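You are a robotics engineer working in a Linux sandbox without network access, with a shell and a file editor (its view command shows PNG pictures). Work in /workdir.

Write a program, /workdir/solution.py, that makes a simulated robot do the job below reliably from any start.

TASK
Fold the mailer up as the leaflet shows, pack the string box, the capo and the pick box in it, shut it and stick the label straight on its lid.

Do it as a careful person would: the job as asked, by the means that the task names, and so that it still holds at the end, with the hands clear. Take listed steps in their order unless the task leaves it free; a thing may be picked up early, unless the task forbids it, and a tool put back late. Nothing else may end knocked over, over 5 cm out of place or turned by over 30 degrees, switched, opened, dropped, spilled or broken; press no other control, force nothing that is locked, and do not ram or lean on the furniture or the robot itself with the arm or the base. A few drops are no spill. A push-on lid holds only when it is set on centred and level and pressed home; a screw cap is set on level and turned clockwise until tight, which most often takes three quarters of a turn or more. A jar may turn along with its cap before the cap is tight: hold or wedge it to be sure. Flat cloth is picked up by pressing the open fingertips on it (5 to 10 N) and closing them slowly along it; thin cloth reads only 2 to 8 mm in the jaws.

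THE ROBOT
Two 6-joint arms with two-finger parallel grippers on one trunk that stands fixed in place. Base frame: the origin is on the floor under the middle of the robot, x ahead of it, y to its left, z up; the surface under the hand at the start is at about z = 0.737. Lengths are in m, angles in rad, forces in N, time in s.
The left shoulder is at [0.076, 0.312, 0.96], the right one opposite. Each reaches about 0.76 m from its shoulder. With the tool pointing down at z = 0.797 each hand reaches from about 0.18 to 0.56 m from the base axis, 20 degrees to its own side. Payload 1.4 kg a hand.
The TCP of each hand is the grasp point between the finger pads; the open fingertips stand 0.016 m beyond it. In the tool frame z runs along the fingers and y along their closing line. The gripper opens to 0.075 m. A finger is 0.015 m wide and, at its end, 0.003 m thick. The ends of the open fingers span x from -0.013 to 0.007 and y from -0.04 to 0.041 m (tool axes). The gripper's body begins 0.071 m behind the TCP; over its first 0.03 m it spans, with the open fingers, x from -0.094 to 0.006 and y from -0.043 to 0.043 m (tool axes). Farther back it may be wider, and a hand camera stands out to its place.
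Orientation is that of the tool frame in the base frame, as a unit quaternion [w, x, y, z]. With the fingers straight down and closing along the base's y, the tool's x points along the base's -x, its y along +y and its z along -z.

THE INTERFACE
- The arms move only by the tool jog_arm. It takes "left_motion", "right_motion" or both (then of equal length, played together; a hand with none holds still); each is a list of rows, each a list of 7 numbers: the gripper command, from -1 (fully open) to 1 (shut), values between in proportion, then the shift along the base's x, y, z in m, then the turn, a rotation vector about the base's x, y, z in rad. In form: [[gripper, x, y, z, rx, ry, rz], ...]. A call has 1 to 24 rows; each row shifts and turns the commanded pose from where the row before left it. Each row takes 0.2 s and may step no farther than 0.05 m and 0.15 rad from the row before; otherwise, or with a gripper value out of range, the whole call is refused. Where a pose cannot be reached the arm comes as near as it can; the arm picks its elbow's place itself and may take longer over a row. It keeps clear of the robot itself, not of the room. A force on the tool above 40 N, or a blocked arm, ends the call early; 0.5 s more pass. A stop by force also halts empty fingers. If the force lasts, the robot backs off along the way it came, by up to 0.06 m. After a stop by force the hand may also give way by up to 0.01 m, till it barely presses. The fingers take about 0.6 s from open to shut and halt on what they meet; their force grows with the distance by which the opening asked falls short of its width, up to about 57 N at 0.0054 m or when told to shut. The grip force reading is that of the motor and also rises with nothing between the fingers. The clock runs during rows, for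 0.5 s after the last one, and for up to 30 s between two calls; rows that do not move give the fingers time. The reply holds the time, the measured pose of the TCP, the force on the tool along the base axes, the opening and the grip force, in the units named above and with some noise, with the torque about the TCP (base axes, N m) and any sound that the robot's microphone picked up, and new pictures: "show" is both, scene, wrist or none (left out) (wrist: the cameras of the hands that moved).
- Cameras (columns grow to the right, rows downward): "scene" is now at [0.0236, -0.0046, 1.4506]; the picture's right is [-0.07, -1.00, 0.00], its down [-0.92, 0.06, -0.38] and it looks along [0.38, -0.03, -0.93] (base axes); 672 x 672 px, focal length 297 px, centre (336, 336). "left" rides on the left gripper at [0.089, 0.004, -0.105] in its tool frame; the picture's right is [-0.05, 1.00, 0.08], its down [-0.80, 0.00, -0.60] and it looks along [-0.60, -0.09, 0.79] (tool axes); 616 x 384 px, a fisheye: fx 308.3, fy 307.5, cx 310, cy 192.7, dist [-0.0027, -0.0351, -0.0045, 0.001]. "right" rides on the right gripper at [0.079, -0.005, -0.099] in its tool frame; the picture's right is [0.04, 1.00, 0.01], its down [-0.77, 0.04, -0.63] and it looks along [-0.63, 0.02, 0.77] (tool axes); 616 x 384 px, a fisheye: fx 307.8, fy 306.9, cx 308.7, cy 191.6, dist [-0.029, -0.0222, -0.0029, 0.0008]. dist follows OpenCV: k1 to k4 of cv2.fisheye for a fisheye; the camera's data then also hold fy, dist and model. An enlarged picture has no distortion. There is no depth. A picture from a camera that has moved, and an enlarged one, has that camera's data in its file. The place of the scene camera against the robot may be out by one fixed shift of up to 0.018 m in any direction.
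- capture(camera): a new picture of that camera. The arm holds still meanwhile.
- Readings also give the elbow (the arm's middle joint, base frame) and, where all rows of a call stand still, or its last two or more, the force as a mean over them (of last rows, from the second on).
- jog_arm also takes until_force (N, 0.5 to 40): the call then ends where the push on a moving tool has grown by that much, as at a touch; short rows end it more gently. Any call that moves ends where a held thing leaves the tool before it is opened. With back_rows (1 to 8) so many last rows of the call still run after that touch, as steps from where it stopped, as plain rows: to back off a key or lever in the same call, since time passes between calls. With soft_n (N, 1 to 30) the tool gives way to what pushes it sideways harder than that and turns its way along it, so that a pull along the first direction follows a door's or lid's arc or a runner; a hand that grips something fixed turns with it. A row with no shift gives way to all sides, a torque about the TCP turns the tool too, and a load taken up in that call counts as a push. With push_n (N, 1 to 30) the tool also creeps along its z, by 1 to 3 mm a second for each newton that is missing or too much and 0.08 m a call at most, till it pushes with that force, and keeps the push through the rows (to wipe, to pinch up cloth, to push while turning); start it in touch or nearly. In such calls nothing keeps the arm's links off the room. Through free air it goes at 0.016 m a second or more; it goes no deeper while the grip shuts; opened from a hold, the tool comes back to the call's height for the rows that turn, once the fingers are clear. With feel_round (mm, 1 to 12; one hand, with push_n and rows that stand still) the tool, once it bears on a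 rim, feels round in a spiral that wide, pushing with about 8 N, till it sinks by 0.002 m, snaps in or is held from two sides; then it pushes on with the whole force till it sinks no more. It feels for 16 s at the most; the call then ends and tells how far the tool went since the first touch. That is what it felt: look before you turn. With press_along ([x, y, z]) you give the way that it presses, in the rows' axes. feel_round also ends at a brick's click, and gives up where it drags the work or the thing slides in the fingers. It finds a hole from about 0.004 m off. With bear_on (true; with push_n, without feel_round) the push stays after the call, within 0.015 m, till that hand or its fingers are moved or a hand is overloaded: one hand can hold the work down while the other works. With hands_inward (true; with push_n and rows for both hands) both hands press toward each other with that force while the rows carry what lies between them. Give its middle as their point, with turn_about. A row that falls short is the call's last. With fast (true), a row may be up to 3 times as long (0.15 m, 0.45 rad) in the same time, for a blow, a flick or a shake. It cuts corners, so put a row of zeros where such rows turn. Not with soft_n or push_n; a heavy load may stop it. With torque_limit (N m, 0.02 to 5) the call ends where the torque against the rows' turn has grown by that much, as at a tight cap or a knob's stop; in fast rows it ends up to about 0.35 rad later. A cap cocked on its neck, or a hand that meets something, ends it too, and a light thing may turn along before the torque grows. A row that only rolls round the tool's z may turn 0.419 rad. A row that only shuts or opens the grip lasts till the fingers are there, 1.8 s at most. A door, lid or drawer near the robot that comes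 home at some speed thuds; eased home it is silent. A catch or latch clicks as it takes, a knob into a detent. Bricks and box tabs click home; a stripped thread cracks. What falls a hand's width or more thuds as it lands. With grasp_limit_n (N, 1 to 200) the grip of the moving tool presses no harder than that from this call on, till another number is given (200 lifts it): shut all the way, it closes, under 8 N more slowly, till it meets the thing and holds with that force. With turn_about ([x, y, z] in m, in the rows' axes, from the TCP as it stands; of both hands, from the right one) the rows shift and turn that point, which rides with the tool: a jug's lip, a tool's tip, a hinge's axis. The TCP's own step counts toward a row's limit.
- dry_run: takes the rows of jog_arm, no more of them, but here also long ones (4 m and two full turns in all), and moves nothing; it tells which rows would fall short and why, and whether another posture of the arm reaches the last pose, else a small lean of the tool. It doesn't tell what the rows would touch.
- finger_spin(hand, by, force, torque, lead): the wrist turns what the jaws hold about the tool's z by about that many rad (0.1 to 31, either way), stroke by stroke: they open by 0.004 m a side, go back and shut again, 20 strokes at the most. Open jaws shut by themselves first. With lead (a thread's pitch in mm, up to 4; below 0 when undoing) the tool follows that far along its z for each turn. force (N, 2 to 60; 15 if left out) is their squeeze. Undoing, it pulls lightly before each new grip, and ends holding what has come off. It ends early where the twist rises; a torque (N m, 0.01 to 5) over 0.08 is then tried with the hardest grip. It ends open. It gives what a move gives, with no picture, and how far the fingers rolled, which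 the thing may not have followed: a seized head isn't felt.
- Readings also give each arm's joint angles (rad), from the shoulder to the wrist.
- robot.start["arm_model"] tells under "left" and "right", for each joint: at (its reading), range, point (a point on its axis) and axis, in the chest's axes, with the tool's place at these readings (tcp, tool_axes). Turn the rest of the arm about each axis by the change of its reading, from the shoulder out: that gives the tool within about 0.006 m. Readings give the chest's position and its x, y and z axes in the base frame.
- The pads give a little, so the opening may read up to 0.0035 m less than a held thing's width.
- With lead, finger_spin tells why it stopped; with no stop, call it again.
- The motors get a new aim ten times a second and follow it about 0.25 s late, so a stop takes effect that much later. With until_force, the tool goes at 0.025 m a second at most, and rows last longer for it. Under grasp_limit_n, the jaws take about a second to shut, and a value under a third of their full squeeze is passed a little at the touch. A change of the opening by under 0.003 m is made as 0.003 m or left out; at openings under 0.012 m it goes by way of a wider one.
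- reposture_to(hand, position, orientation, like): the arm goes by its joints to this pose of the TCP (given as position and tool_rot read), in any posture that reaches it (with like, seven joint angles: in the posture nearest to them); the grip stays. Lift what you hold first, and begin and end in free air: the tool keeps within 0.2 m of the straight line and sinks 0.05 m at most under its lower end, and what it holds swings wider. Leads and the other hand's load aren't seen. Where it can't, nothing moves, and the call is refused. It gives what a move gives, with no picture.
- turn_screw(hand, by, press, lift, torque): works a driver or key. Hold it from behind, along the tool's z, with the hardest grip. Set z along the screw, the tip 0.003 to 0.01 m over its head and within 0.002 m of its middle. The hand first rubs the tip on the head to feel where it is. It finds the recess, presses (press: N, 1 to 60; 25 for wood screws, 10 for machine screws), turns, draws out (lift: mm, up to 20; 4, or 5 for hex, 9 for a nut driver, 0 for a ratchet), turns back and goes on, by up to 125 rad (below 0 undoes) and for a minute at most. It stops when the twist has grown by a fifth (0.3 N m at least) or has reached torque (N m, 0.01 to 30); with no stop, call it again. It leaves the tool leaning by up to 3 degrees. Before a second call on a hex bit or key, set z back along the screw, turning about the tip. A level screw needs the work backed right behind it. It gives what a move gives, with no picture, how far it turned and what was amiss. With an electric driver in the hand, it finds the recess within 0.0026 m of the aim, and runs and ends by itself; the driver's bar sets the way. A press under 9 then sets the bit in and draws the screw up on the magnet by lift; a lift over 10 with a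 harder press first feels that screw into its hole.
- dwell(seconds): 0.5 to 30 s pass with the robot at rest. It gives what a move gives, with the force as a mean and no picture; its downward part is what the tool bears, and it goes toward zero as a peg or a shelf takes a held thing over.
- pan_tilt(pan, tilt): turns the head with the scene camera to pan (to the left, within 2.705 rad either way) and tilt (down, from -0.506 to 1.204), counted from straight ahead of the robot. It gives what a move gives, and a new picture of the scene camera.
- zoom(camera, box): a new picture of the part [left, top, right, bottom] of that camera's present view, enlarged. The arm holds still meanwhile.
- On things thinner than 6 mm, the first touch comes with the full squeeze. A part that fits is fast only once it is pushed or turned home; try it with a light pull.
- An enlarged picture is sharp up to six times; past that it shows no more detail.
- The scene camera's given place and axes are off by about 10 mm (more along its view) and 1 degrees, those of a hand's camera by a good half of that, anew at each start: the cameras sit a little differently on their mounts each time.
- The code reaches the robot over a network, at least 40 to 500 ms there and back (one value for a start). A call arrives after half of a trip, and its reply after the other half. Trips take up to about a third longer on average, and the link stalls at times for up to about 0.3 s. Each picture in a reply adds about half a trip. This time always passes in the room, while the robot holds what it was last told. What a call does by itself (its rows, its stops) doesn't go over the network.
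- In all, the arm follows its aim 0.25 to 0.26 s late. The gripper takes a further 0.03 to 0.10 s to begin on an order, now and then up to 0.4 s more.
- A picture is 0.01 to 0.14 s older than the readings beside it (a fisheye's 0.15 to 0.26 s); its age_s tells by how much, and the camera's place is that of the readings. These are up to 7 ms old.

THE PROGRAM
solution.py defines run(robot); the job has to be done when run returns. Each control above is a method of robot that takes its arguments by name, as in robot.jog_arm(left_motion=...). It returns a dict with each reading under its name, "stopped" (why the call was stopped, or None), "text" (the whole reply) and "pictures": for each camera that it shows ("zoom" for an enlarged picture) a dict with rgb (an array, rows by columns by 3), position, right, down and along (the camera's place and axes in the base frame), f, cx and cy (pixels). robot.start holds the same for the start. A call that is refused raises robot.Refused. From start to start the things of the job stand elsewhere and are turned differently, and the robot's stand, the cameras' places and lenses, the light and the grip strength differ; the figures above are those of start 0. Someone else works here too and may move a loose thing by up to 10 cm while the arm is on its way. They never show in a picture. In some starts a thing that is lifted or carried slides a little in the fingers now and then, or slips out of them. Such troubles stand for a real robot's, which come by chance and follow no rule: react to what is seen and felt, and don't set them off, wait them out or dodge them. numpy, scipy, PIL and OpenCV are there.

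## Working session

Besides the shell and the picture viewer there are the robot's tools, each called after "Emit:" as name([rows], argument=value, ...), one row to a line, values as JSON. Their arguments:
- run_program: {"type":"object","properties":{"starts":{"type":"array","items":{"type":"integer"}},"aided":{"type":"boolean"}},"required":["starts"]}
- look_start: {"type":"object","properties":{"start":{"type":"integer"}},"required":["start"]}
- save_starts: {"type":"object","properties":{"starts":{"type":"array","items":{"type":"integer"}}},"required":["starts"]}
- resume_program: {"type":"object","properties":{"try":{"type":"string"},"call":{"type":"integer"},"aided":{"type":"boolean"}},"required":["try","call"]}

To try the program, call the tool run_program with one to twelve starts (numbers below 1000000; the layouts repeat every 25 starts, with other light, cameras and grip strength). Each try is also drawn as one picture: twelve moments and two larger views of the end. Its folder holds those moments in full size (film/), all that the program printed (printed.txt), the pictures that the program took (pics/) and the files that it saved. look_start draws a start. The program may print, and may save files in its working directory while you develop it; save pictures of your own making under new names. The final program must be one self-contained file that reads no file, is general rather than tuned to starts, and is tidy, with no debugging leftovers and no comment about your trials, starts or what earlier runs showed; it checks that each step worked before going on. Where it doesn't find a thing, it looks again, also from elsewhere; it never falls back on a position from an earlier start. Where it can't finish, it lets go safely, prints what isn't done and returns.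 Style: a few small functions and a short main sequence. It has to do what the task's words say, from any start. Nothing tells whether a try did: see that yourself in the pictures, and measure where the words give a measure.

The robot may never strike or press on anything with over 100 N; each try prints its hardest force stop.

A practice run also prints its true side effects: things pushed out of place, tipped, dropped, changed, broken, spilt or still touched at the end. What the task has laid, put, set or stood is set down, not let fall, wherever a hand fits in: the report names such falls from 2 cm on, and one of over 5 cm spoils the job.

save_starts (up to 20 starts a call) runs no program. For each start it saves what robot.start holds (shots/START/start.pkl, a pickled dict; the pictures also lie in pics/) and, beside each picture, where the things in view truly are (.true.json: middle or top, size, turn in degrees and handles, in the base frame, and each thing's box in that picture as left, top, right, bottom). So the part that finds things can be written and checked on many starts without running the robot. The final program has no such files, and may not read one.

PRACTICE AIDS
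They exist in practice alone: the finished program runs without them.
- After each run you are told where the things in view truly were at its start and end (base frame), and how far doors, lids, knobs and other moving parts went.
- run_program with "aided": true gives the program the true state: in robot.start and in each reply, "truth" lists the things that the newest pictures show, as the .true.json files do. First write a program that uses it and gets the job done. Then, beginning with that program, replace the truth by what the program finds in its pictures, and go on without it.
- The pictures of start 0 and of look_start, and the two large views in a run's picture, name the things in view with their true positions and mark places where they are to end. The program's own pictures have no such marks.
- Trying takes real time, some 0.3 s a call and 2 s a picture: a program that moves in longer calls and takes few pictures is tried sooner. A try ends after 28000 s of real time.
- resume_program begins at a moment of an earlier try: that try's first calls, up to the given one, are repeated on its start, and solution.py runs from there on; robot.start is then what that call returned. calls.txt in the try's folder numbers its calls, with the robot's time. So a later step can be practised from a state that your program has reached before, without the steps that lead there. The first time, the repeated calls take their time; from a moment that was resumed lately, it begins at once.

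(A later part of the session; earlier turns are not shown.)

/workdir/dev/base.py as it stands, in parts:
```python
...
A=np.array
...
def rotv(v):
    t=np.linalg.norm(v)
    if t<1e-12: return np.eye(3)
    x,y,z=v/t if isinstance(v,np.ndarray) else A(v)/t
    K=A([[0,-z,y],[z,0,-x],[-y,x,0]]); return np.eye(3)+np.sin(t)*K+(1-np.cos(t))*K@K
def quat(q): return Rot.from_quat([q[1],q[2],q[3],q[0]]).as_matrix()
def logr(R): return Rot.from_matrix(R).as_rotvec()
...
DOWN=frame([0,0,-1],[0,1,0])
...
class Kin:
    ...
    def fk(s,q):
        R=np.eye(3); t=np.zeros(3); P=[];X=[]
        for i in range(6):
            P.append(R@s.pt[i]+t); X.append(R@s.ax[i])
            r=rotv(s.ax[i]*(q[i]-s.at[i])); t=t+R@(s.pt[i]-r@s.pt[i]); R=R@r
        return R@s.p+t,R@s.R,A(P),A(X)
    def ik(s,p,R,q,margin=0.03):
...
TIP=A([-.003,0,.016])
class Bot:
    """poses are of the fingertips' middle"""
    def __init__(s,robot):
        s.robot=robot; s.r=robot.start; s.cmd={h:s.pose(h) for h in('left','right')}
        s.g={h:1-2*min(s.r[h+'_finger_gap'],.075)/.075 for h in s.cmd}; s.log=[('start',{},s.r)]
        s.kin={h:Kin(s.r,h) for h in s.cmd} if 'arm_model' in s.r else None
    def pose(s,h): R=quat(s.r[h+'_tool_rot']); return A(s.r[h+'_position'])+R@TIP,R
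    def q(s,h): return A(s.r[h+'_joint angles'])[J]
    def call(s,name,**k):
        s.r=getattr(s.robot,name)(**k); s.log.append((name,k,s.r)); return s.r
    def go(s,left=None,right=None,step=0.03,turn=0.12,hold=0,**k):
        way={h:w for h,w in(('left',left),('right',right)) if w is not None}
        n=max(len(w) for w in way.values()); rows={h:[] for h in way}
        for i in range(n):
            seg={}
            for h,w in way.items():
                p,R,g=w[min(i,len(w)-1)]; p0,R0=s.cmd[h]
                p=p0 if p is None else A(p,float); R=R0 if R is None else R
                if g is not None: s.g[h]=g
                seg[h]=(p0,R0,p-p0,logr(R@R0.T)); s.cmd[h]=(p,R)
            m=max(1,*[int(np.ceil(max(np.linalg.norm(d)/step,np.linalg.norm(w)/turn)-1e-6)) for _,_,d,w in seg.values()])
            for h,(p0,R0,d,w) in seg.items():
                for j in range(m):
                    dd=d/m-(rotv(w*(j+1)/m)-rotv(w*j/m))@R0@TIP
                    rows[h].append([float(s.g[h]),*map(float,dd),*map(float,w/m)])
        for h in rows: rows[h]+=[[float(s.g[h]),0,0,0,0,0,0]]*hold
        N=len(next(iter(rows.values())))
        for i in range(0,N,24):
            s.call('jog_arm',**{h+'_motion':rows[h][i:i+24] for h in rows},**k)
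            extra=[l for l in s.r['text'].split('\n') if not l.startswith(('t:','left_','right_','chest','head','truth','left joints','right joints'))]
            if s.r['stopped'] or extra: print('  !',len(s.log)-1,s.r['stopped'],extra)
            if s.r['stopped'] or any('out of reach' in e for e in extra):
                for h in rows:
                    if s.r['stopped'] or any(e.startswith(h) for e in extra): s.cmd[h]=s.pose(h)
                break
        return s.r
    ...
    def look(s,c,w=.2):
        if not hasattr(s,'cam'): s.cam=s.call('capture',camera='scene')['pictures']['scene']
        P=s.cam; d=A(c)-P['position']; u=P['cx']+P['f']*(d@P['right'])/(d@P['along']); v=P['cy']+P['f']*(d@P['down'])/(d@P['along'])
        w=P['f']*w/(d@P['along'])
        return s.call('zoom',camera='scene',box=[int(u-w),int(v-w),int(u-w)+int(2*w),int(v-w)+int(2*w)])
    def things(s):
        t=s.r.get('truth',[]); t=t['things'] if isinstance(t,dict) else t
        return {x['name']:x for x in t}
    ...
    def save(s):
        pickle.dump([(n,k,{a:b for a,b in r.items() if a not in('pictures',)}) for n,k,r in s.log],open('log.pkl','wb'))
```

View /tmp/a.png

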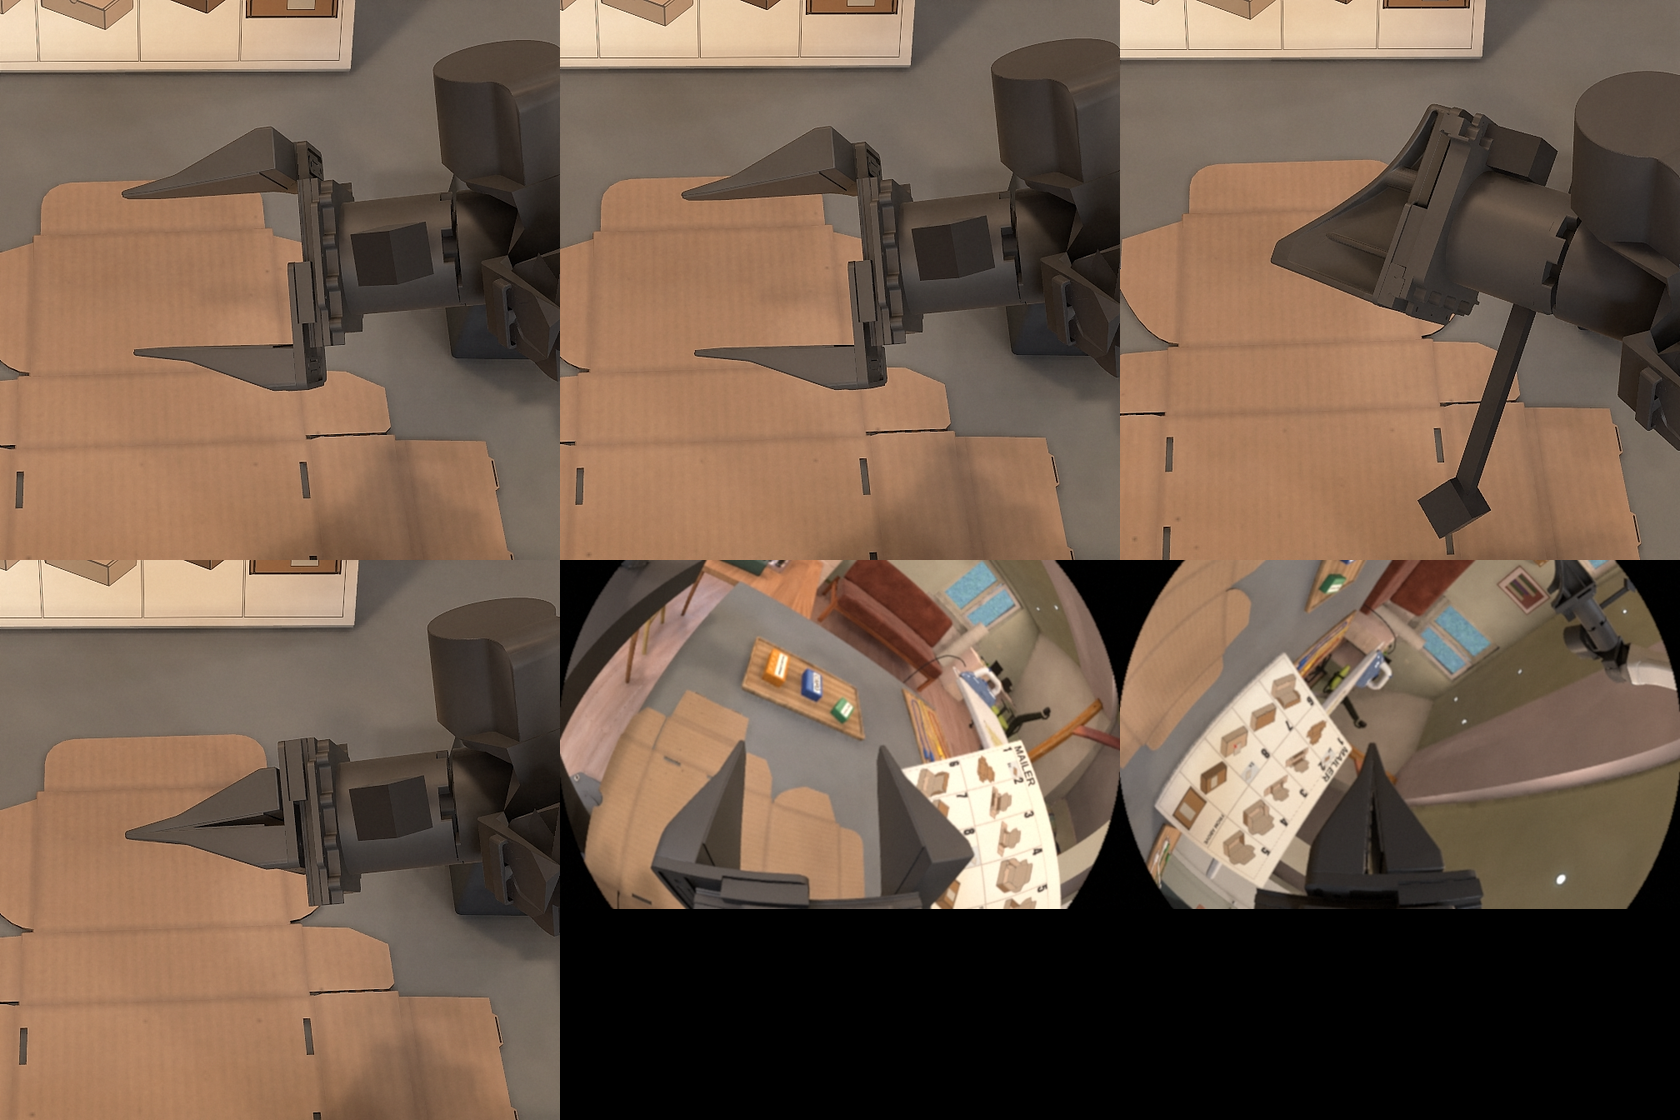

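```bash
cd /workdir; cat > m.py <<'E'
import sys,glob,os,re
from PIL import Image,ImageDraw
# usage: m.py RUN(or 'last') width cols pattern...   (pattern: glob on pic names, or index range a-b)
def rundir(x):
    if x=='last': return sorted(glob.glob('runs/*'),key=os.path.getmtime)[-1]
    return sorted(glob.glob('runs/'+x+'*'))[-1] if not os.path.isdir('runs/'+x) else 'runs/'+x
if __name__=='__main__':
    d=rundir(sys.argv[1]); w=int(sys.argv[2]); cols=int(sys.argv[3]); fs=[]
    for p in sys.argv[4:]:
        if '/' in p: fs+=sorted(glob.glob(d+'/'+p))
        elif re.match(r'^\d+-\d+(:\w+)?$',p):
            r,*k=p.split(':'); a,b=map(int,r.split('-')); fs+=[f for f in sorted(glob.glob(d+'/pics/*'+(k[0] if k else '')+'.png')) if a<=int(os.path.basename(f).split('_')[0])<=b]
        else: fs+=sorted(glob.glob(d+'/pics/'+p+'*.png'))
    ims=[Image.open(f).convert('RGB') for f in fs]
    ims=[i.resize((w,int(i.height*w/i.width)),Image.LANCZOS) for i in ims]
    rows=[ims[i:i+cols] for i in range(0,len(ims),cols)]
    H=sum(max(i.height for i in r) for r in rows); M=Image.new('RGB',(w*min(cols,len(ims)),H)); y=0;k=0
    for r in rows:
        for j,i in enumerate(r):
            ImageDraw.Draw(i).text((3,3),os.path.basename(fs[k])[:-4],fill=(255,255,0)); M.paste(i,(j*w,y));k+=1
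        y+=max(i.height for i in r)
    M.save('/tmp/a.png'); print(d,len(fs),M.size)
E
python3 m.py last 440 3 002 018 020 031 035
```

```text
runs/008_start7 6 (1320, 714)
```

View /tmp/a.png

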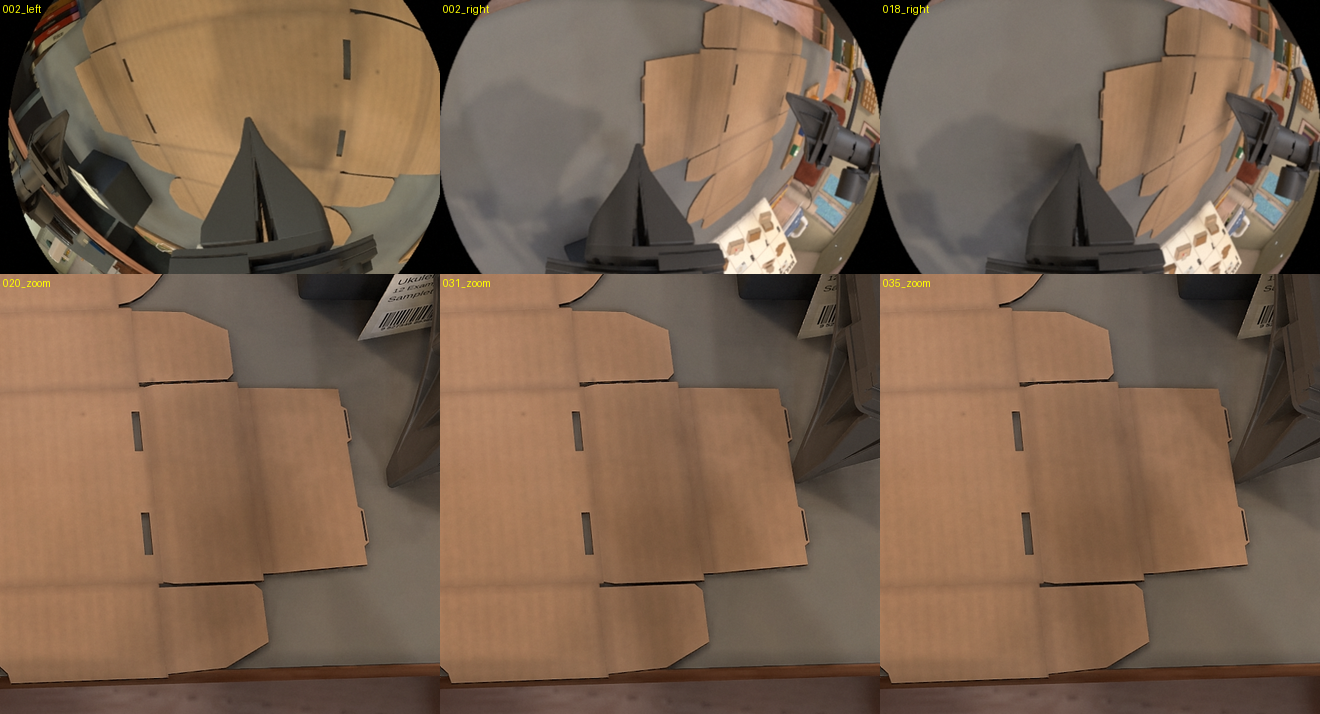

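```bash
cd /workdir; cat > dev/e3.py <<'E'
def run(robot):
    b=Bot(robot); m=b.things()['mailer']; a=np.radians(m['yaw']); M=rotv([0,0,a]); C=A(m['centre'])-[0,0,.0015]
    park={'left':([.22,.45,.98],DOWN,1),'right':([.22,-.42,.98],DOWN,1)}
    b.go(left=[park['left']],right=[park['right']])
    b.call('pan_tilt',pan=0,tilt=1.15); b.cam=b.r['pictures']['scene']
    b.look(C+M@[0,.08,0],.28)
    rng=np.random.default_rng(1)
    for h,sg in(('left',1),('right',-1)):
        k=0
        while k<18:
            p=C+[rng.uniform(-.1,.12),sg*rng.uniform(-.03,.14),rng.uniform(.07,.15)]
            t=rng.uniform(0,.75); az=rng.uniform(-np.pi,np.pi)
            if np.sin(az)*sg>.2 or np.cos(az)<-.6: continue
            R=rotv(A([np.sin(az),-np.cos(az),0])*t)@rotv(A([0,0,rng.uniform(-1.7,1.7)-sg*.5]))@DOWN
            p0,R0=b.cmd[h]; q=b.q(h); ok=True
            for s in np.linspace(0,1,9)[1:]:
                Rs=rotv(logr(R@R0.T)*s)@R0; q,e=b.kin[h].ik(p0+(p-p0)*s-Rs@TIP,Rs,q,.1); ok&=e<1e-3
                if (Rs@[.1,0,-.12])[2]+(p0+(p-p0)*s)[2]<C[2]+.1: ok=False
            if not ok: continue
            b.go(**{h:[(p,R,1 if k<14 else [-1,-.5,0,.5][k-14])]},hold=2,show='wrist'); k+=1
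            if k%3==0: b.look(p,.1)
        b.go(**{h:[park[h]]})
    b.save()
E
cat dev/base.py dev/e3.py > solution.py
```

```text
(no output)
```

Emit:
run_program(starts=[7,12,17], aided=true)

```text
start 7: the program crashed; ended at 5 s after 3 calls; force stops 0; side effects: none; picture: runs/009_start7/film.png
truly, at the start (base frame, m): mailer middle [0.344, 0.01, 0.736], turned -88.0 degrees; string box middle [0.407, 0.363, 0.751], turned -87.0 degrees; mailer inside top [0.348, 0.011, 0.738], turned -88.0 degrees; capo middle [0.49, 0.372, 0.751], turned -84.0 degrees; pick box middle [0.57, 0.35, 0.749], turned -112.0 degrees; label middle [0.482, -0.247, 0.81], turned -91.0 degrees; mailer front wall middle [0.255, 0.008, 0.736], turned to 0.0 degrees (shut 90.0, open 0.0); mailer right front ear middle [0.26, -0.114, 0.736], turned to -0.0 degrees (shut 90.0, open 0.0); mailer right outer wall middle [0.348, -0.115, 0.736], turned to 0.0 degrees (shut 90.0, open 0.0); mailer right wall top middle [0.349, -0.146, 0.736], turned to 0.0 degrees (shut 90.0, open 0.0); mailer left front ear middle [0.253, 0.13, 0.736], turned to -0.0 degrees (shut 90.0, open 0.0); mailer back wall middle [0.433, 0.013, 0.736], turned to -0.0 degrees (shut 90.0, open 0.0); mailer right inner wall middle [0.35, -0.177, 0.736], turned to 0.0 degrees (shut 90.0, open 0.0); mailer left outer wall middle [0.34, 0.136, 0.736], turned to 0.0 degrees (shut 90.0, open 0.0); mailer right back ear middle [0.436, -0.109, 0.736], turned to 0.0 degrees (shut 90.0, open 0.0); black player clock key middle [0.213, 0.826, 0.782], slid to -0.0 (shut 0.0, open 0.003)
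truly, at the end (base frame, m): mailer middle [0.344, 0.01, 0.736], turned -88.0 degrees; string box middle [0.407, 0.363, 0.751], turned -87.0 degrees; mailer inside top [0.348, 0.011, 0.738], turned -88.0 degrees; capo middle [0.49, 0.372, 0.751], turned -84.0 degrees; pick box middle [0.57, 0.35, 0.749], turned -112.0 degrees; label middle [0.482, -0.247, 0.81], turned -91.0 degrees; empty can middle [0.114, -0.614, 0.955], turned -179.0 degrees; empty can middle [0.029, -0.616, 0.955], turned -179.0 degrees; mailer right inner wall middle [0.35, -0.177, 0.736], turned to 0.0 degrees (shut 90.0, open 0.0); mailer left inner wall middle [0.338, 0.198, 0.736], turned to 0.0 degrees (shut 90.0, open 0.0); spares tray middle [0.49, 0.372, 0.741], turned -84.0 degrees; mailer right wall top middle [0.349, -0.146, 0.736], turned to 0.0 degrees (shut 90.0, open 0.0); mailer right front ear middle [0.26, -0.114, 0.736], turned to -0.0 degrees (shut 90.0, open 0.0); mailer left wall top middle [0.339, 0.167, 0.736], turned to 0.0 degrees (shut 90.0, open 0.0); mailer left front ear middle [0.253, 0.13, 0.736], turned to -0.0 degrees (shut 90.0, open 0.0); label feeder middle [0.52, -0.248, 0.772], turned -91.0 degrees
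truly, parts that move: mailer front wall turns from 90 (shut) to 0 (open) degrees: 0 at the start, 0 to 0 on the way, 0 at the end; mailer right front ear turns from 90 (shut) to 0 (open) degrees: -0 at the start, -0 to -0 on the way, -0 at the end; mailer right outer wall turns from 90 (shut) to 0 (open) degrees: 0 at the start, 0 to 0 on the way, 0 at the end; mailer right wall top turns from 90 (shut) to 0 (open) degrees: 0 at the start, 0 to 0 on the way, 0 at the end; mailer left front ear turns from 90 (shut) to 0 (open) degrees: -0 at the start, -0 to -0 on the way, -0 at the end; mailer back wall turns from 90 (shut) to 0 (open) degrees: -0 at the start, -0 to -0 on the way, -0 at the end; mailer right inner wall turns from 90 (shut) to 0 (open) degrees: 0 at the start, 0 to 0 on the way, 0 at the end; mailer left outer wall turns from 90 (shut) to 0 (open) degrees: 0 at the start, 0 to 0 on the way, 0 at the end
Traceback (most recent call last):
  File "solution.py", line 110, in run
    p0,R0=b.cmd[h]; q=b.q(h); ok=True
                      ~~~^^^
  File "solution.py", line 50, in q
    def q(s,h): return A(s.r[h+'_joint angles'])[J]
                         ~~~^^^^^^^^^^^^^^^^^^^
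KeyError: 'left_joint angles'

start 12: the program crashed; ended at 3 s after 3 calls; force stops 0; side effects: none; picture: runs/009_start12/film.png
truly, at the start (base frame, m): mailer middle [0.392, 0.035, 0.734], turned -69.0 degrees; string box middle [0.298, 0.412, 0.747], turned -89.0 degrees; mailer inside top [0.396, 0.037, 0.735], turned -69.0 degrees; capo middle [0.39, 0.419, 0.748], turned -86.0 degrees; pick box middle [0.475, 0.437, 0.747], turned 68.0 degrees; label middle [0.481, -0.266, 0.807], turned -85.0 degrees; mailer left inner wall middle [0.327, 0.21, 0.734], turned to 0.0 degrees (shut 90.0, open 0.0); spares tray middle [0.39, 0.419, 0.737], turned -86.0 degrees; label feeder middle [0.518, -0.262, 0.77], turned -85.0 degrees; mailer left wall top middle [0.337, 0.182, 0.734], turned to 0.0 degrees (shut 90.0, open 0.0); mailer left outer wall middle [0.348, 0.153, 0.734], turned to 0.0 degrees (shut 90.0, open 0.0); mailer left front ear middle [0.267, 0.119, 0.734], turned to -0.0 degrees (shut 90.0, open 0.0); mailer left back ear middle [0.432, 0.18, 0.734], turned to 0.0 degrees (shut 90.0, open 0.0); sandwich press switch middle [0.621, -0.66, 0.92], turned to -7.0 degrees (shut -7.0, open 7.0); mailer left lid wing middle [0.521, 0.198, 0.734], turned to 0.0 degrees (shut 90.0, open 0.0); mailer right inner wall middle [0.458, -0.14, 0.734], turned to 0.0 degrees (shut 90.0, open 0.0)
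truly, at the end (base frame, m): mailer middle [0.392, 0.035, 0.734], turned -69.0 degrees; string box middle [0.298, 0.412, 0.747], turned -89.0 degrees; mailer inside top [0.396, 0.037, 0.735], turned -69.0 degrees; capo middle [0.39, 0.419, 0.748], turned -86.0 degrees; pick box middle [0.475, 0.437, 0.747], turned 68.0 degrees; label middle [0.481, -0.266, 0.807], turned -85.0 degrees; empty can middle [0.144, -0.669, 0.949], turned -173.0 degrees; spares tray middle [0.39, 0.419, 0.737], turned -86.0 degrees; mailer left inner wall middle [0.327, 0.21, 0.734], turned to 0.0 degrees (shut 90.0, open 0.0); mailer left wall top middle [0.337, 0.182, 0.734], turned to 0.0 degrees (shut 90.0, open 0.0); label feeder middle [0.518, -0.262, 0.77], turned -85.0 degrees; mailer left outer wall middle [0.348, 0.153, 0.734], turned to 0.0 degrees (shut 90.0, open 0.0); mailer right front ear middle [0.353, -0.11, 0.734], turned to -0.0 degrees (shut 90.0, open 0.0); mailer left front ear middle [0.267, 0.119, 0.734], turned to -0.0 degrees (shut 90.0, open 0.0); mailer left back ear middle [0.432, 0.18, 0.734], turned to 0.0 degrees (shut 90.0, open 0.0); mailer right inner wall middle [0.458, -0.14, 0.734], turned to 0.0 degrees (shut 90.0, open 0.0)
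truly, parts that move: mailer left inner wall turns from 90 (shut) to 0 (open) degrees: 0 at the start, 0 to 0 on the way, 0 at the end; mailer left wall top turns from 90 (shut) to 0 (open) degrees: 0 at the start, 0 to 0 on the way, 0 at the end; mailer left outer wall turns from 90 (shut) to 0 (open) degrees: 0 at the start, 0 to 0 on the way, 0 at the end; mailer left front ear turns from 90 (shut) to 0 (open) degrees: -0 at the start, -0 to -0 on the way, -0 at the end; mailer left back ear turns from 90 (shut) to 0 (open) degrees: 0 at the start, 0 to 0 on the way, 0 at the end; sandwich press switch turns from -7 (shut) to 7 (open) degrees: -7 at the start, -7 to -7 on the way, -7 at the end; mailer left lid wing turns from 90 (shut) to 0 (open) degrees: 0 at the start, 0 to 0 on the way, 0 at the end; mailer right inner wall turns from 90 (shut) to 0 (open) degrees: 0 at the start, 0 to 0 on the way, 0 at the end
Traceback (most recent call last):
  File "solution.py", line 110, in run
    p0,R0=b.cmd[h]; q=b.q(h); ok=True
                      ~~~^^^
  File "solution.py", line 50, in q
    def q(s,h): return A(s.r[h+'_joint angles'])[J]
                         ~~~^^^^^^^^^^^^^^^^^^^
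KeyError: 'left_joint angles'

start 17: the program crashed; ended at 4 s after 3 calls; force stops 0; side effects: none; picture: runs/009_start17/film.png
truly, at the start (base frame, m): mailer middle [0.357, -0.066, 0.733], turned -92.0 degrees; string box middle [0.365, 0.272, 0.746], turned -84.0 degrees; mailer inside top [0.361, -0.066, 0.735], turned -92.0 degrees; capo middle [0.453, 0.286, 0.748], turned -81.0 degrees; pick box middle [0.543, 0.309, 0.746], turned -127.0 degrees; label middle [0.452, -0.309, 0.807], turned -91.0 degrees; mailer right outer wall middle [0.354, -0.192, 0.733], turned to 0.0 degrees (shut 90.0, open 0.0); mailer right front ear middle [0.266, -0.185, 0.733], turned to -0.0 degrees (shut 90.0, open 0.0); mailer front wall middle [0.269, -0.063, 0.733], turned to 0.0 degrees (shut 90.0, open 0.0); mailer left inner wall middle [0.363, 0.121, 0.733], turned to 0.0 degrees (shut 90.0, open 0.0); mailer right wall top middle [0.353, -0.223, 0.733], turned to 0.0 degrees (shut 90.0, open 0.0); mailer left wall top middle [0.362, 0.091, 0.733], turned to 0.0 degrees (shut 90.0, open 0.0); mailer right inner wall middle [0.352, -0.253, 0.733], turned to 0.0 degrees (shut 90.0, open 0.0); mailer right back ear middle [0.441, -0.19, 0.733], turned to 0.0 degrees (shut 90.0, open 0.0); mailer back wall middle [0.446, -0.068, 0.733], turned to -0.0 degrees (shut 90.0, open 0.0); spares tray middle [0.453, 0.286, 0.737], turned -81.0 degrees
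truly, at the end (base frame, m): mailer middle [0.357, -0.066, 0.733], turned -92.0 degrees; string box middle [0.365, 0.272, 0.746], turned -84.0 degrees; mailer inside top [0.361, -0.066, 0.735], turned -92.0 degrees; capo middle [0.453, 0.286, 0.748], turned -81.0 degrees; pick box middle [0.543, 0.309, 0.746], turned -127.0 degrees; label middle [0.452, -0.309, 0.807], turned -91.0 degrees; empty can middle [0.088, -0.676, 0.95], turned -179.0 degrees; mailer right inner wall middle [0.352, -0.253, 0.733], turned to 0.0 degrees (shut 90.0, open 0.0); mailer right front ear middle [0.266, -0.185, 0.733], turned to -0.0 degrees (shut 90.0, open 0.0); mailer right wall top middle [0.353, -0.223, 0.733], turned to 0.0 degrees (shut 90.0, open 0.0); mailer right outer wall middle [0.354, -0.192, 0.733], turned to 0.0 degrees (shut 90.0, open 0.0); label feeder middle [0.49, -0.31, 0.769], turned -91.0 degrees; spares tray middle [0.453, 0.286, 0.737], turned -81.0 degrees; mailer right back ear middle [0.441, -0.19, 0.733], turned to 0.0 degrees (shut 90.0, open 0.0); chess clock middle [0.134, 0.779, 0.746], turned -165.0 degrees; mailer front wall middle [0.269, -0.063, 0.733], turned to 0.0 degrees (shut 90.0, open 0.0)
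truly, parts that move: mailer right outer wall turns from 90 (shut) to 0 (open) degrees: 0 at the start, 0 to 0 on the way, 0 at the end; mailer right front ear turns from 90 (shut) to 0 (open) degrees: -0 at the start, -0 to -0 on the way, -0 at the end; mailer front wall turns from 90 (shut) to 0 (open) degrees: 0 at the start, 0 to 0 on the way, 0 at the end; mailer left inner wall turns from 90 (shut) to 0 (open) degrees: 0 at the start, 0 to 0 on the way, 0 at the end; mailer right wall top turns from 90 (shut) to 0 (open) degrees: 0 at the start, 0 to 0 on the way, 0 at the end; mailer left wall top turns from 90 (shut) to 0 (open) degrees: 0 at the start, 0 to 0 on the way, 0 at the end; mailer right inner wall turns from 90 (shut) to 0 (open) degrees: 0 at the start, 0 to 0 on the way, 0 at the end; mailer right back ear turns from 90 (shut) to 0 (open) degrees: 0 at the start, 0 to 0 on the way, 0 at the end
Traceback (most recent call last):
  File "solution.py", line 110, in run
    p0,R0=b.cmd[h]; q=b.q(h); ok=True
                      ~~~^^^
  File "solution.py", line 50, in q
    def q(s,h): return A(s.r[h+'_joint angles'])[J]
                         ~~~^^^^^^^^^^^^^^^^^^^
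KeyError: 'left_joint angles'
```

```bash
cd /workdir; python3 - <<'E'
s=open('dev/base.py').read()
s=s.replace("s.r=getattr(s.robot,name)(**k); s.log.append((name,k,s.r)); return s.r","r=getattr(s.robot,name)(**k); s.log.append((name,k,r)); s.r={**s.r,**r}; return s.r")
open('dev/base.py','w').write(s)
E
cat > dev/mock.py <<'E'
"""kinematic stand-in for the robot: catches crashes and out-of-reach rows"""
import sys,pickle,json,runpy,os,numpy as np
sys.path.insert(0,'/workdir/dev')
from base import *
class Refused(Exception): pass
class Mock:
    Refused=Refused
    def __init__(s,n):
        s.start=pickle.load(open(f'/workdir/shots/{n}/start.pkl','rb'))
        T={}
        for c in['scene','left','right']:
            for t in json.load(open(f'/workdir/shots/{n}/pics/000_{c}.true.json'))['things']: T[t['name']]=t
        s.start['truth']=list(T.values()); s.r=dict(s.start); s.k={h:Kin(s.start,h) for h in('left','right')}; s.n=0; s.t=0
        s.c={h:(A(s.r[h+'_position']),quat(s.r[h+'_tool_rot'])) for h in s.k}
    def reply(s,text=''):
        s.n+=1; r=dict(s.r); r['text']=text; r['stopped']=None; r['t']=s.t; r['pictures']=dict(s.start['pictures'],zoom=s.start['pictures']['scene']); return r
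    def jog_arm(s,left_motion=None,right_motion=None,**k):
        text=[]
        for h,rows in(('left',left_motion),('right',right_motion)):
            if rows is None: continue
            assert 1<=len(rows)<=24
            p,R=s.c[h]; q=A(s.r[h+'_joint angles'])[J]; bad=None
            for i,row in enumerate(rows):
                row=A(row); assert abs(row[0])<=1 and np.linalg.norm(row[1:4])<=.05 and np.linalg.norm(row[4:])<=.15,row
                p=p+row[1:4]; R=rotv(row[4:])@R; q,e=s.k[h].ik(p,R,q,.02)
                if e>1e-3:
                    bad=bad or f'{h} hand out of reach row {i} q {np.round(q,2)} e {e:.3f}'; p,R=s.k[h].fk(q)[:2]
            if bad: text.append(bad)
            s.c[h]=(p,R); qq=np.zeros(7); qq[J]=q; s.r[h+'_joint angles']=list(qq); s.r[h+'_position']=list(p); x=Rot.from_matrix(R).as_quat(); s.r[h+'_tool_rot']=[x[3],*x[:3]]
            s.r[h+'_finger_gap']=.075*(1-rows[-1][0])/2
        s.t+=.2*len(rows)+.5
        return s.reply('\n'.join(text))
    def __getattr__(s,n): return lambda **k:s.reply()
if __name__=='__main__':
    os.makedirs('/tmp/mock',exist_ok=True); os.chdir('/tmp/mock')
    m=Mock(int(sys.argv[1])); runpy.run_path('/workdir/solution.py')['run'](m); print('mock calls',m.n,'t',m.t)
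E
cat dev/base.py dev/e3.py > solution.py; for s in 7 12 17; do python3 dev/mock.py $s; done
```

```text
  ! 1 None ['']
  ! 1 None ['']
  ! 1 None ['']Traceback (most recent call last):
  File "/workdir/dev/mock.py", line 36, in <module>
    m=Mock(int(sys.argv[1])); runpy.run_path('/workdir/solution.py')['run'](m); print('mock calls',m.n,'t',m.t)
                              ~~~~~~~~~~~~~~~~~~~~~~~~~~~~~~~~~~~~~~~~~~~~~^^^
  File "/workdir/solution.py", line 115, in run
    b.go(**{h:[(p,R,1 if k<14 else [-1,-.5,0,.5][k-14])]},hold=2,show='wrist'); k+=1
    ~~~~^^^^^^^^^^^^^^^^^^^^^^^^^^^^^^^^^^^^^^^^^^^^^^^^^^^^^^^^^^^^^^^^^^^^^^
  File "/workdir/solution.py", line 71, in go
    s.call('jog_arm',**{h+'_motion':rows[h][i:i+24] for h in rows},**k)
    ~~~~~~^^^^^^^^^^^^^^^^^^^^^^^^^^^^^^^^^^^^^^^^^^^^^^^^^^^^^^^^^^^^^
  File "/workdir/solution.py", line 52, in call
    r=getattr(s.robot,name)(**k); s.log.append((name,k,r)); s.r={**s.r,**r}; return s.r
  File "/workdir/dev/mock.py", line 31, in jog_arm
    s.t+=.2*len(rows)+.5
            ~~~^^^^^^
TypeError: object of type 'NoneType' has no len()
Traceback (most recent call last):
  File "/workdir/dev/mock.py", line 36, in <module>
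    m=Mock(int(sys.argv[1])); runpy.run_path('/workdir/solution.py')['run'](m); print('mock calls',m.n,'t',m.t)
                              ~~~~~~~~~~~~~~~~~~~~~~~~~~~~~~~~~~~~~~~~~~~~~^^^
  File "/workdir/solution.py", line 115, in run
    b.go(**{h:[(p,R,1 if k<14 else [-1,-.5,0,.5][k-14])]},hold=2,show='wrist'); k+=1
    ~~~~^^^^^^^^^^^^^^^^^^^^^^^^^^^^^^^^^^^^^^^^^^^^^^^^^^^^^^^^^^^^^^^^^^^^^^
  File "/workdir/solution.py", line 71, in go
    s.call('jog_arm',**{h+'_motion':rows[h][i:i+24] for h in rows},**k)
    ~~~~~~^^^^^^^^^^^^^^^^^^^^^^^^^^^^^^^^^^^^^^^^^^^^^^^^^^^^^^^^^^^^^
  File "/workdir/solution.py", line 52, in call
    r=getattr(s.robot,name)(**k); s.log.append((name,k,r)); s.r={**s.r,**r}; return s.r
  File "/workdir/dev/mock.py", line 31, in jog_arm
    s.t+=.2*len(rows)+.5
            ~~~^^^^^^
TypeError: object of type 'NoneType' has no len()
Traceback (most recent call last):
  File "/workdir/dev/mock.py", line 36, in <module>
    m=Mock(int(sys.argv[1])); runpy.run_path('/workdir/solution.py')['run'](m); print('mock calls',m.n,'t',m.t)
                              ~~~~~~~~~~~~~~~~~~~~~~~~~~~~~~~~~~~~~~~~~~~~~^^^
  File "/workdir/solution.py", line 115, in run
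    b.go(**{h:[(p,R,1 if k<14 else [-1,-.5,0,.5][k-14])]},hold=2,show='wrist'); k+=1
    ~~~~^^^^^^^^^^^^^^^^^^^^^^^^^^^^^^^^^^^^^^^^^^^^^^^^^^^^^^^^^^^^^^^^^^^^^^
  File "/workdir/solution.py", line 71, in go
    s.call('jog_arm',**{h+'_motion':rows[h][i:i+24] for h in rows},**k)
    ~~~~~~^^^^^^^^^^^^^^^^^^^^^^^^^^^^^^^^^^^^^^^^^^^^^^^^^^^^^^^^^^^^^
  File "/workdir/solution.py", line 52, in call
    r=getattr(s.robot,name)(**k); s.log.append((name,k,r)); s.r={**s.r,**r}; return s.r
  File "/workdir/dev/mock.py", line 31, in jog_arm
    s.t+=.2*len(rows)+.5
            ~~~^^^^^^
TypeError: object of type 'NoneType' has no len()
```

```bash
cd /workdir; sed -i 's/s.t+=.2\*len(rows)+.5/s.t+=.2*len(left_motion or right_motion)+.5/' dev/mock.py; sed -i "s/if not l.startswith/if l and not l.startswith/" dev/base.py; cat dev/base.py dev/e3.py > solution.py; for s in 7 12; do python3 dev/mock.py $s; done
```

```text
mock calls 53 t 122.89999999999998
mock calls 53 t 116.5
```

Emit:
run_program(starts=[7,12], aided=true)

```text
start 7: the program ran to its end; ended at 131 s after 53 calls; force stops 0; side effects: none; picture: runs/010_start7/film.png
truly, at the start (base frame, m): mailer middle [0.344, 0.01, 0.736], turned -88.0 degrees; string box middle [0.407, 0.363, 0.751], turned -87.0 degrees; mailer inside top [0.348, 0.011, 0.738], turned -88.0 degrees; capo middle [0.49, 0.372, 0.751], turned -84.0 degrees; pick box middle [0.57, 0.35, 0.749], turned -112.0 degrees; label middle [0.482, -0.247, 0.81], turned -91.0 degrees; mailer front wall middle [0.255, 0.008, 0.736], turned to 0.0 degrees (shut 90.0, open 0.0); mailer right front ear middle [0.26, -0.114, 0.736], turned to -0.0 degrees (shut 90.0, open 0.0); mailer right outer wall middle [0.348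, -0.115, 0.736], turned to 0.0 degrees (shut 90.0, open 0.0); mailer right wall top middle [0.349, -0.146, 0.736], turned to 0.0 degrees (shut 90.0, open 0.0); mailer left front ear middle [0.253, 0.13, 0.736], turned to -0.0 degrees (shut 90.0, open 0.0); mailer back wall middle [0.433, 0.013, 0.736], turned to -0.0 degrees (shut 90.0, open 0.0); mailer right inner wall middle [0.35, -0.177, 0.736], turned to 0.0 degrees (shut 90.0, open 0.0); mailer left outer wall middle [0.34, 0.136, 0.736], turned to 0.0 degrees (shut 90.0, open 0.0); mailer right back ear middle [0.436, -0.109, 0.736], turned to 0.0 degrees (shut 90.0, open 0.0); black player clock key middle [0.213, 0.826, 0.782], slid to -0.0 (shut 0.0, open 0.003)
truly, at the end (base frame, m): mailer middle [0.344, 0.01, 0.736], turned -88.0 degrees; string box middle [0.407, 0.363, 0.751], turned -87.0 degrees; mailer inside top [0.348, 0.011, 0.738], turned -88.0 degrees; capo middle [0.49, 0.372, 0.751], turned -84.0 degrees; pick box middle [0.57, 0.35, 0.749], turned -112.0 degrees; label middle [0.482, -0.247, 0.81], turned -91.0 degrees; empty can middle [0.114, -0.614, 0.955], turned -179.0 degrees; empty can middle [0.029, -0.616, 0.955], turned -179.0 degrees; mailer right inner wall middle [0.35, -0.177, 0.736], turned to 0.0 degrees (shut 90.0, open 0.0); mailer left inner wall middle [0.338, 0.198, 0.736], turned to 0.0 degrees (shut 90.0, open 0.0); spares tray middle [0.49, 0.372, 0.741], turned -84.0 degrees; mailer right wall top middle [0.349, -0.146, 0.736], turned to 0.0 degrees (shut 90.0, open 0.0); mailer right front ear middle [0.26, -0.114, 0.736], turned to -0.0 degrees (shut 90.0, open 0.0); mailer left wall top middle [0.339, 0.167, 0.736], turned to 0.0 degrees (shut 90.0, open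 0.0); mailer left front ear middle [0.253, 0.13, 0.736], turned to -0.0 degrees (shut 90.0, open 0.0); label feeder middle [0.52, -0.248, 0.772], turned -91.0 degrees
truly, parts that move: mailer front wall turns from 90 (shut) to 0 (open) degrees: 0 at the start, 0 to 0 on the way, 0 at the end; mailer right front ear turns from 90 (shut) to 0 (open) degrees: -0 at the start, -0 to -0 on the way, -0 at the end; mailer right outer wall turns from 90 (shut) to 0 (open) degrees: 0 at the start, 0 to 0 on the way, 0 at the end; mailer right wall top turns from 90 (shut) to 0 (open) degrees: 0 at the start, 0 to 0 on the way, 0 at the end; mailer left front ear turns from 90 (shut) to 0 (open) degrees: -0 at the start, -0 to -0 on the way, -0 at the end; mailer back wall turns from 90 (shut) to 0 (open) degrees: -0 at the start, -0 to -0 on the way, -0 at the end; mailer right inner wall turns from 90 (shut) to 0 (open) degrees: 0 at the start, 0 to 0 on the way, 0 at the end; mailer left outer wall turns from 90 (shut) to 0 (open) degrees: 0 at the start, 0 to 0 on the way, 0 at the end

start 12: the program ran to its end; ended at 128 s after 53 calls; force stops 0; side effects: none; picture: runs/010_start12/film.png
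truly, at the start (base frame, m): mailer middle [0.392, 0.035, 0.734], turned -69.0 degrees; string box middle [0.298, 0.412, 0.747], turned -89.0 degrees; mailer inside top [0.396, 0.037, 0.735], turned -69.0 degrees; capo middle [0.39, 0.419, 0.748], turned -86.0 degrees; pick box middle [0.475, 0.437, 0.747], turned 68.0 degrees; label middle [0.481, -0.266, 0.807], turned -85.0 degrees; mailer left inner wall middle [0.327, 0.21, 0.734], turned to 0.0 degrees (shut 90.0, open 0.0); spares tray middle [0.39, 0.419, 0.737], turned -86.0 degrees; label feeder middle [0.518, -0.262, 0.77], turned -85.0 degrees; mailer left wall top middle [0.337, 0.182, 0.734], turned to 0.0 degrees (shut 90.0, open 0.0); mailer left outer wall middle [0.348, 0.153, 0.734], turned to 0.0 degrees (shut 90.0, open 0.0); mailer left front ear middle [0.267, 0.119, 0.734], turned to -0.0 degrees (shut 90.0, open 0.0); mailer left back ear middle [0.432, 0.18, 0.734], turned to 0.0 degrees (shut 90.0, open 0.0); sandwich press switch middle [0.621, -0.66, 0.92], turned to -7.0 degrees (shut -7.0, open 7.0); mailer left lid wing middle [0.521, 0.198, 0.734], turned to 0.0 degrees (shut 90.0, open 0.0); mailer right inner wall middle [0.458, -0.14, 0.734], turned to 0.0 degrees (shut 90.0, open 0.0)
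truly, at the end (base frame, m): mailer middle [0.392, 0.035, 0.734], turned -69.0 degrees; string box middle [0.298, 0.412, 0.747], turned -89.0 degrees; mailer inside top [0.396, 0.037, 0.735], turned -69.0 degrees; capo middle [0.39, 0.419, 0.748], turned -86.0 degrees; pick box middle [0.475, 0.437, 0.747], turned 68.0 degrees; label middle [0.481, -0.266, 0.807], turned -85.0 degrees; empty can middle [0.144, -0.669, 0.949], turned -173.0 degrees; empty can middle [0.059, -0.679, 0.949], turned -173.0 degrees; spares tray middle [0.39, 0.419, 0.737], turned -86.0 degrees; mailer left inner wall middle [0.327, 0.21, 0.734], turned to 0.0 degrees (shut 90.0, open 0.0); mailer left wall top middle [0.337, 0.182, 0.734], turned to 0.0 degrees (shut 90.0, open 0.0); label feeder middle [0.518, -0.262, 0.77], turned -85.0 degrees; mailer left outer wall middle [0.348, 0.153, 0.734], turned to 0.0 degrees (shut 90.0, open 0.0); mailer right front ear middle [0.353, -0.11, 0.734], turned to -0.0 degrees (shut 90.0, open 0.0); mailer left front ear middle [0.267, 0.119, 0.734], turned to -0.0 degrees (shut 90.0, open 0.0); mailer left back ear middle [0.432, 0.18, 0.734], turned to 0.0 degrees (shut 90.0, open 0.0)
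truly, parts that move: mailer left inner wall turns from 90 (shut) to 0 (open) degrees: 0 at the start, 0 to 0 on the way, 0 at the end; mailer left wall top turns from 90 (shut) to 0 (open) degrees: 0 at the start, 0 to 0 on the way, 0 at the end; mailer left outer wall turns from 90 (shut) to 0 (open) degrees: 0 at the start, 0 to 0 on the way, 0 at the end; mailer left front ear turns from 90 (shut) to 0 (open) degrees: -0 at the start, -0 to -0 on the way, -0 at the end; mailer left back ear turns from 90 (shut) to 0 (open) degrees: 0 at the start, 0 to 0 on the way, 0 at the end; sandwich press switch turns from -7 (shut) to 7 (open) degrees: -7 at the start, -7 to -7 on the way, -7 at the end; mailer left lid wing turns from 90 (shut) to 0 (open) degrees: 0 at the start, 0 to 0 on the way, 0 at the end; mailer right inner wall turns from 90 (shut) to 0 (open) degrees: 0 at the start, 0 to 0 on the way, 0 at the end
```

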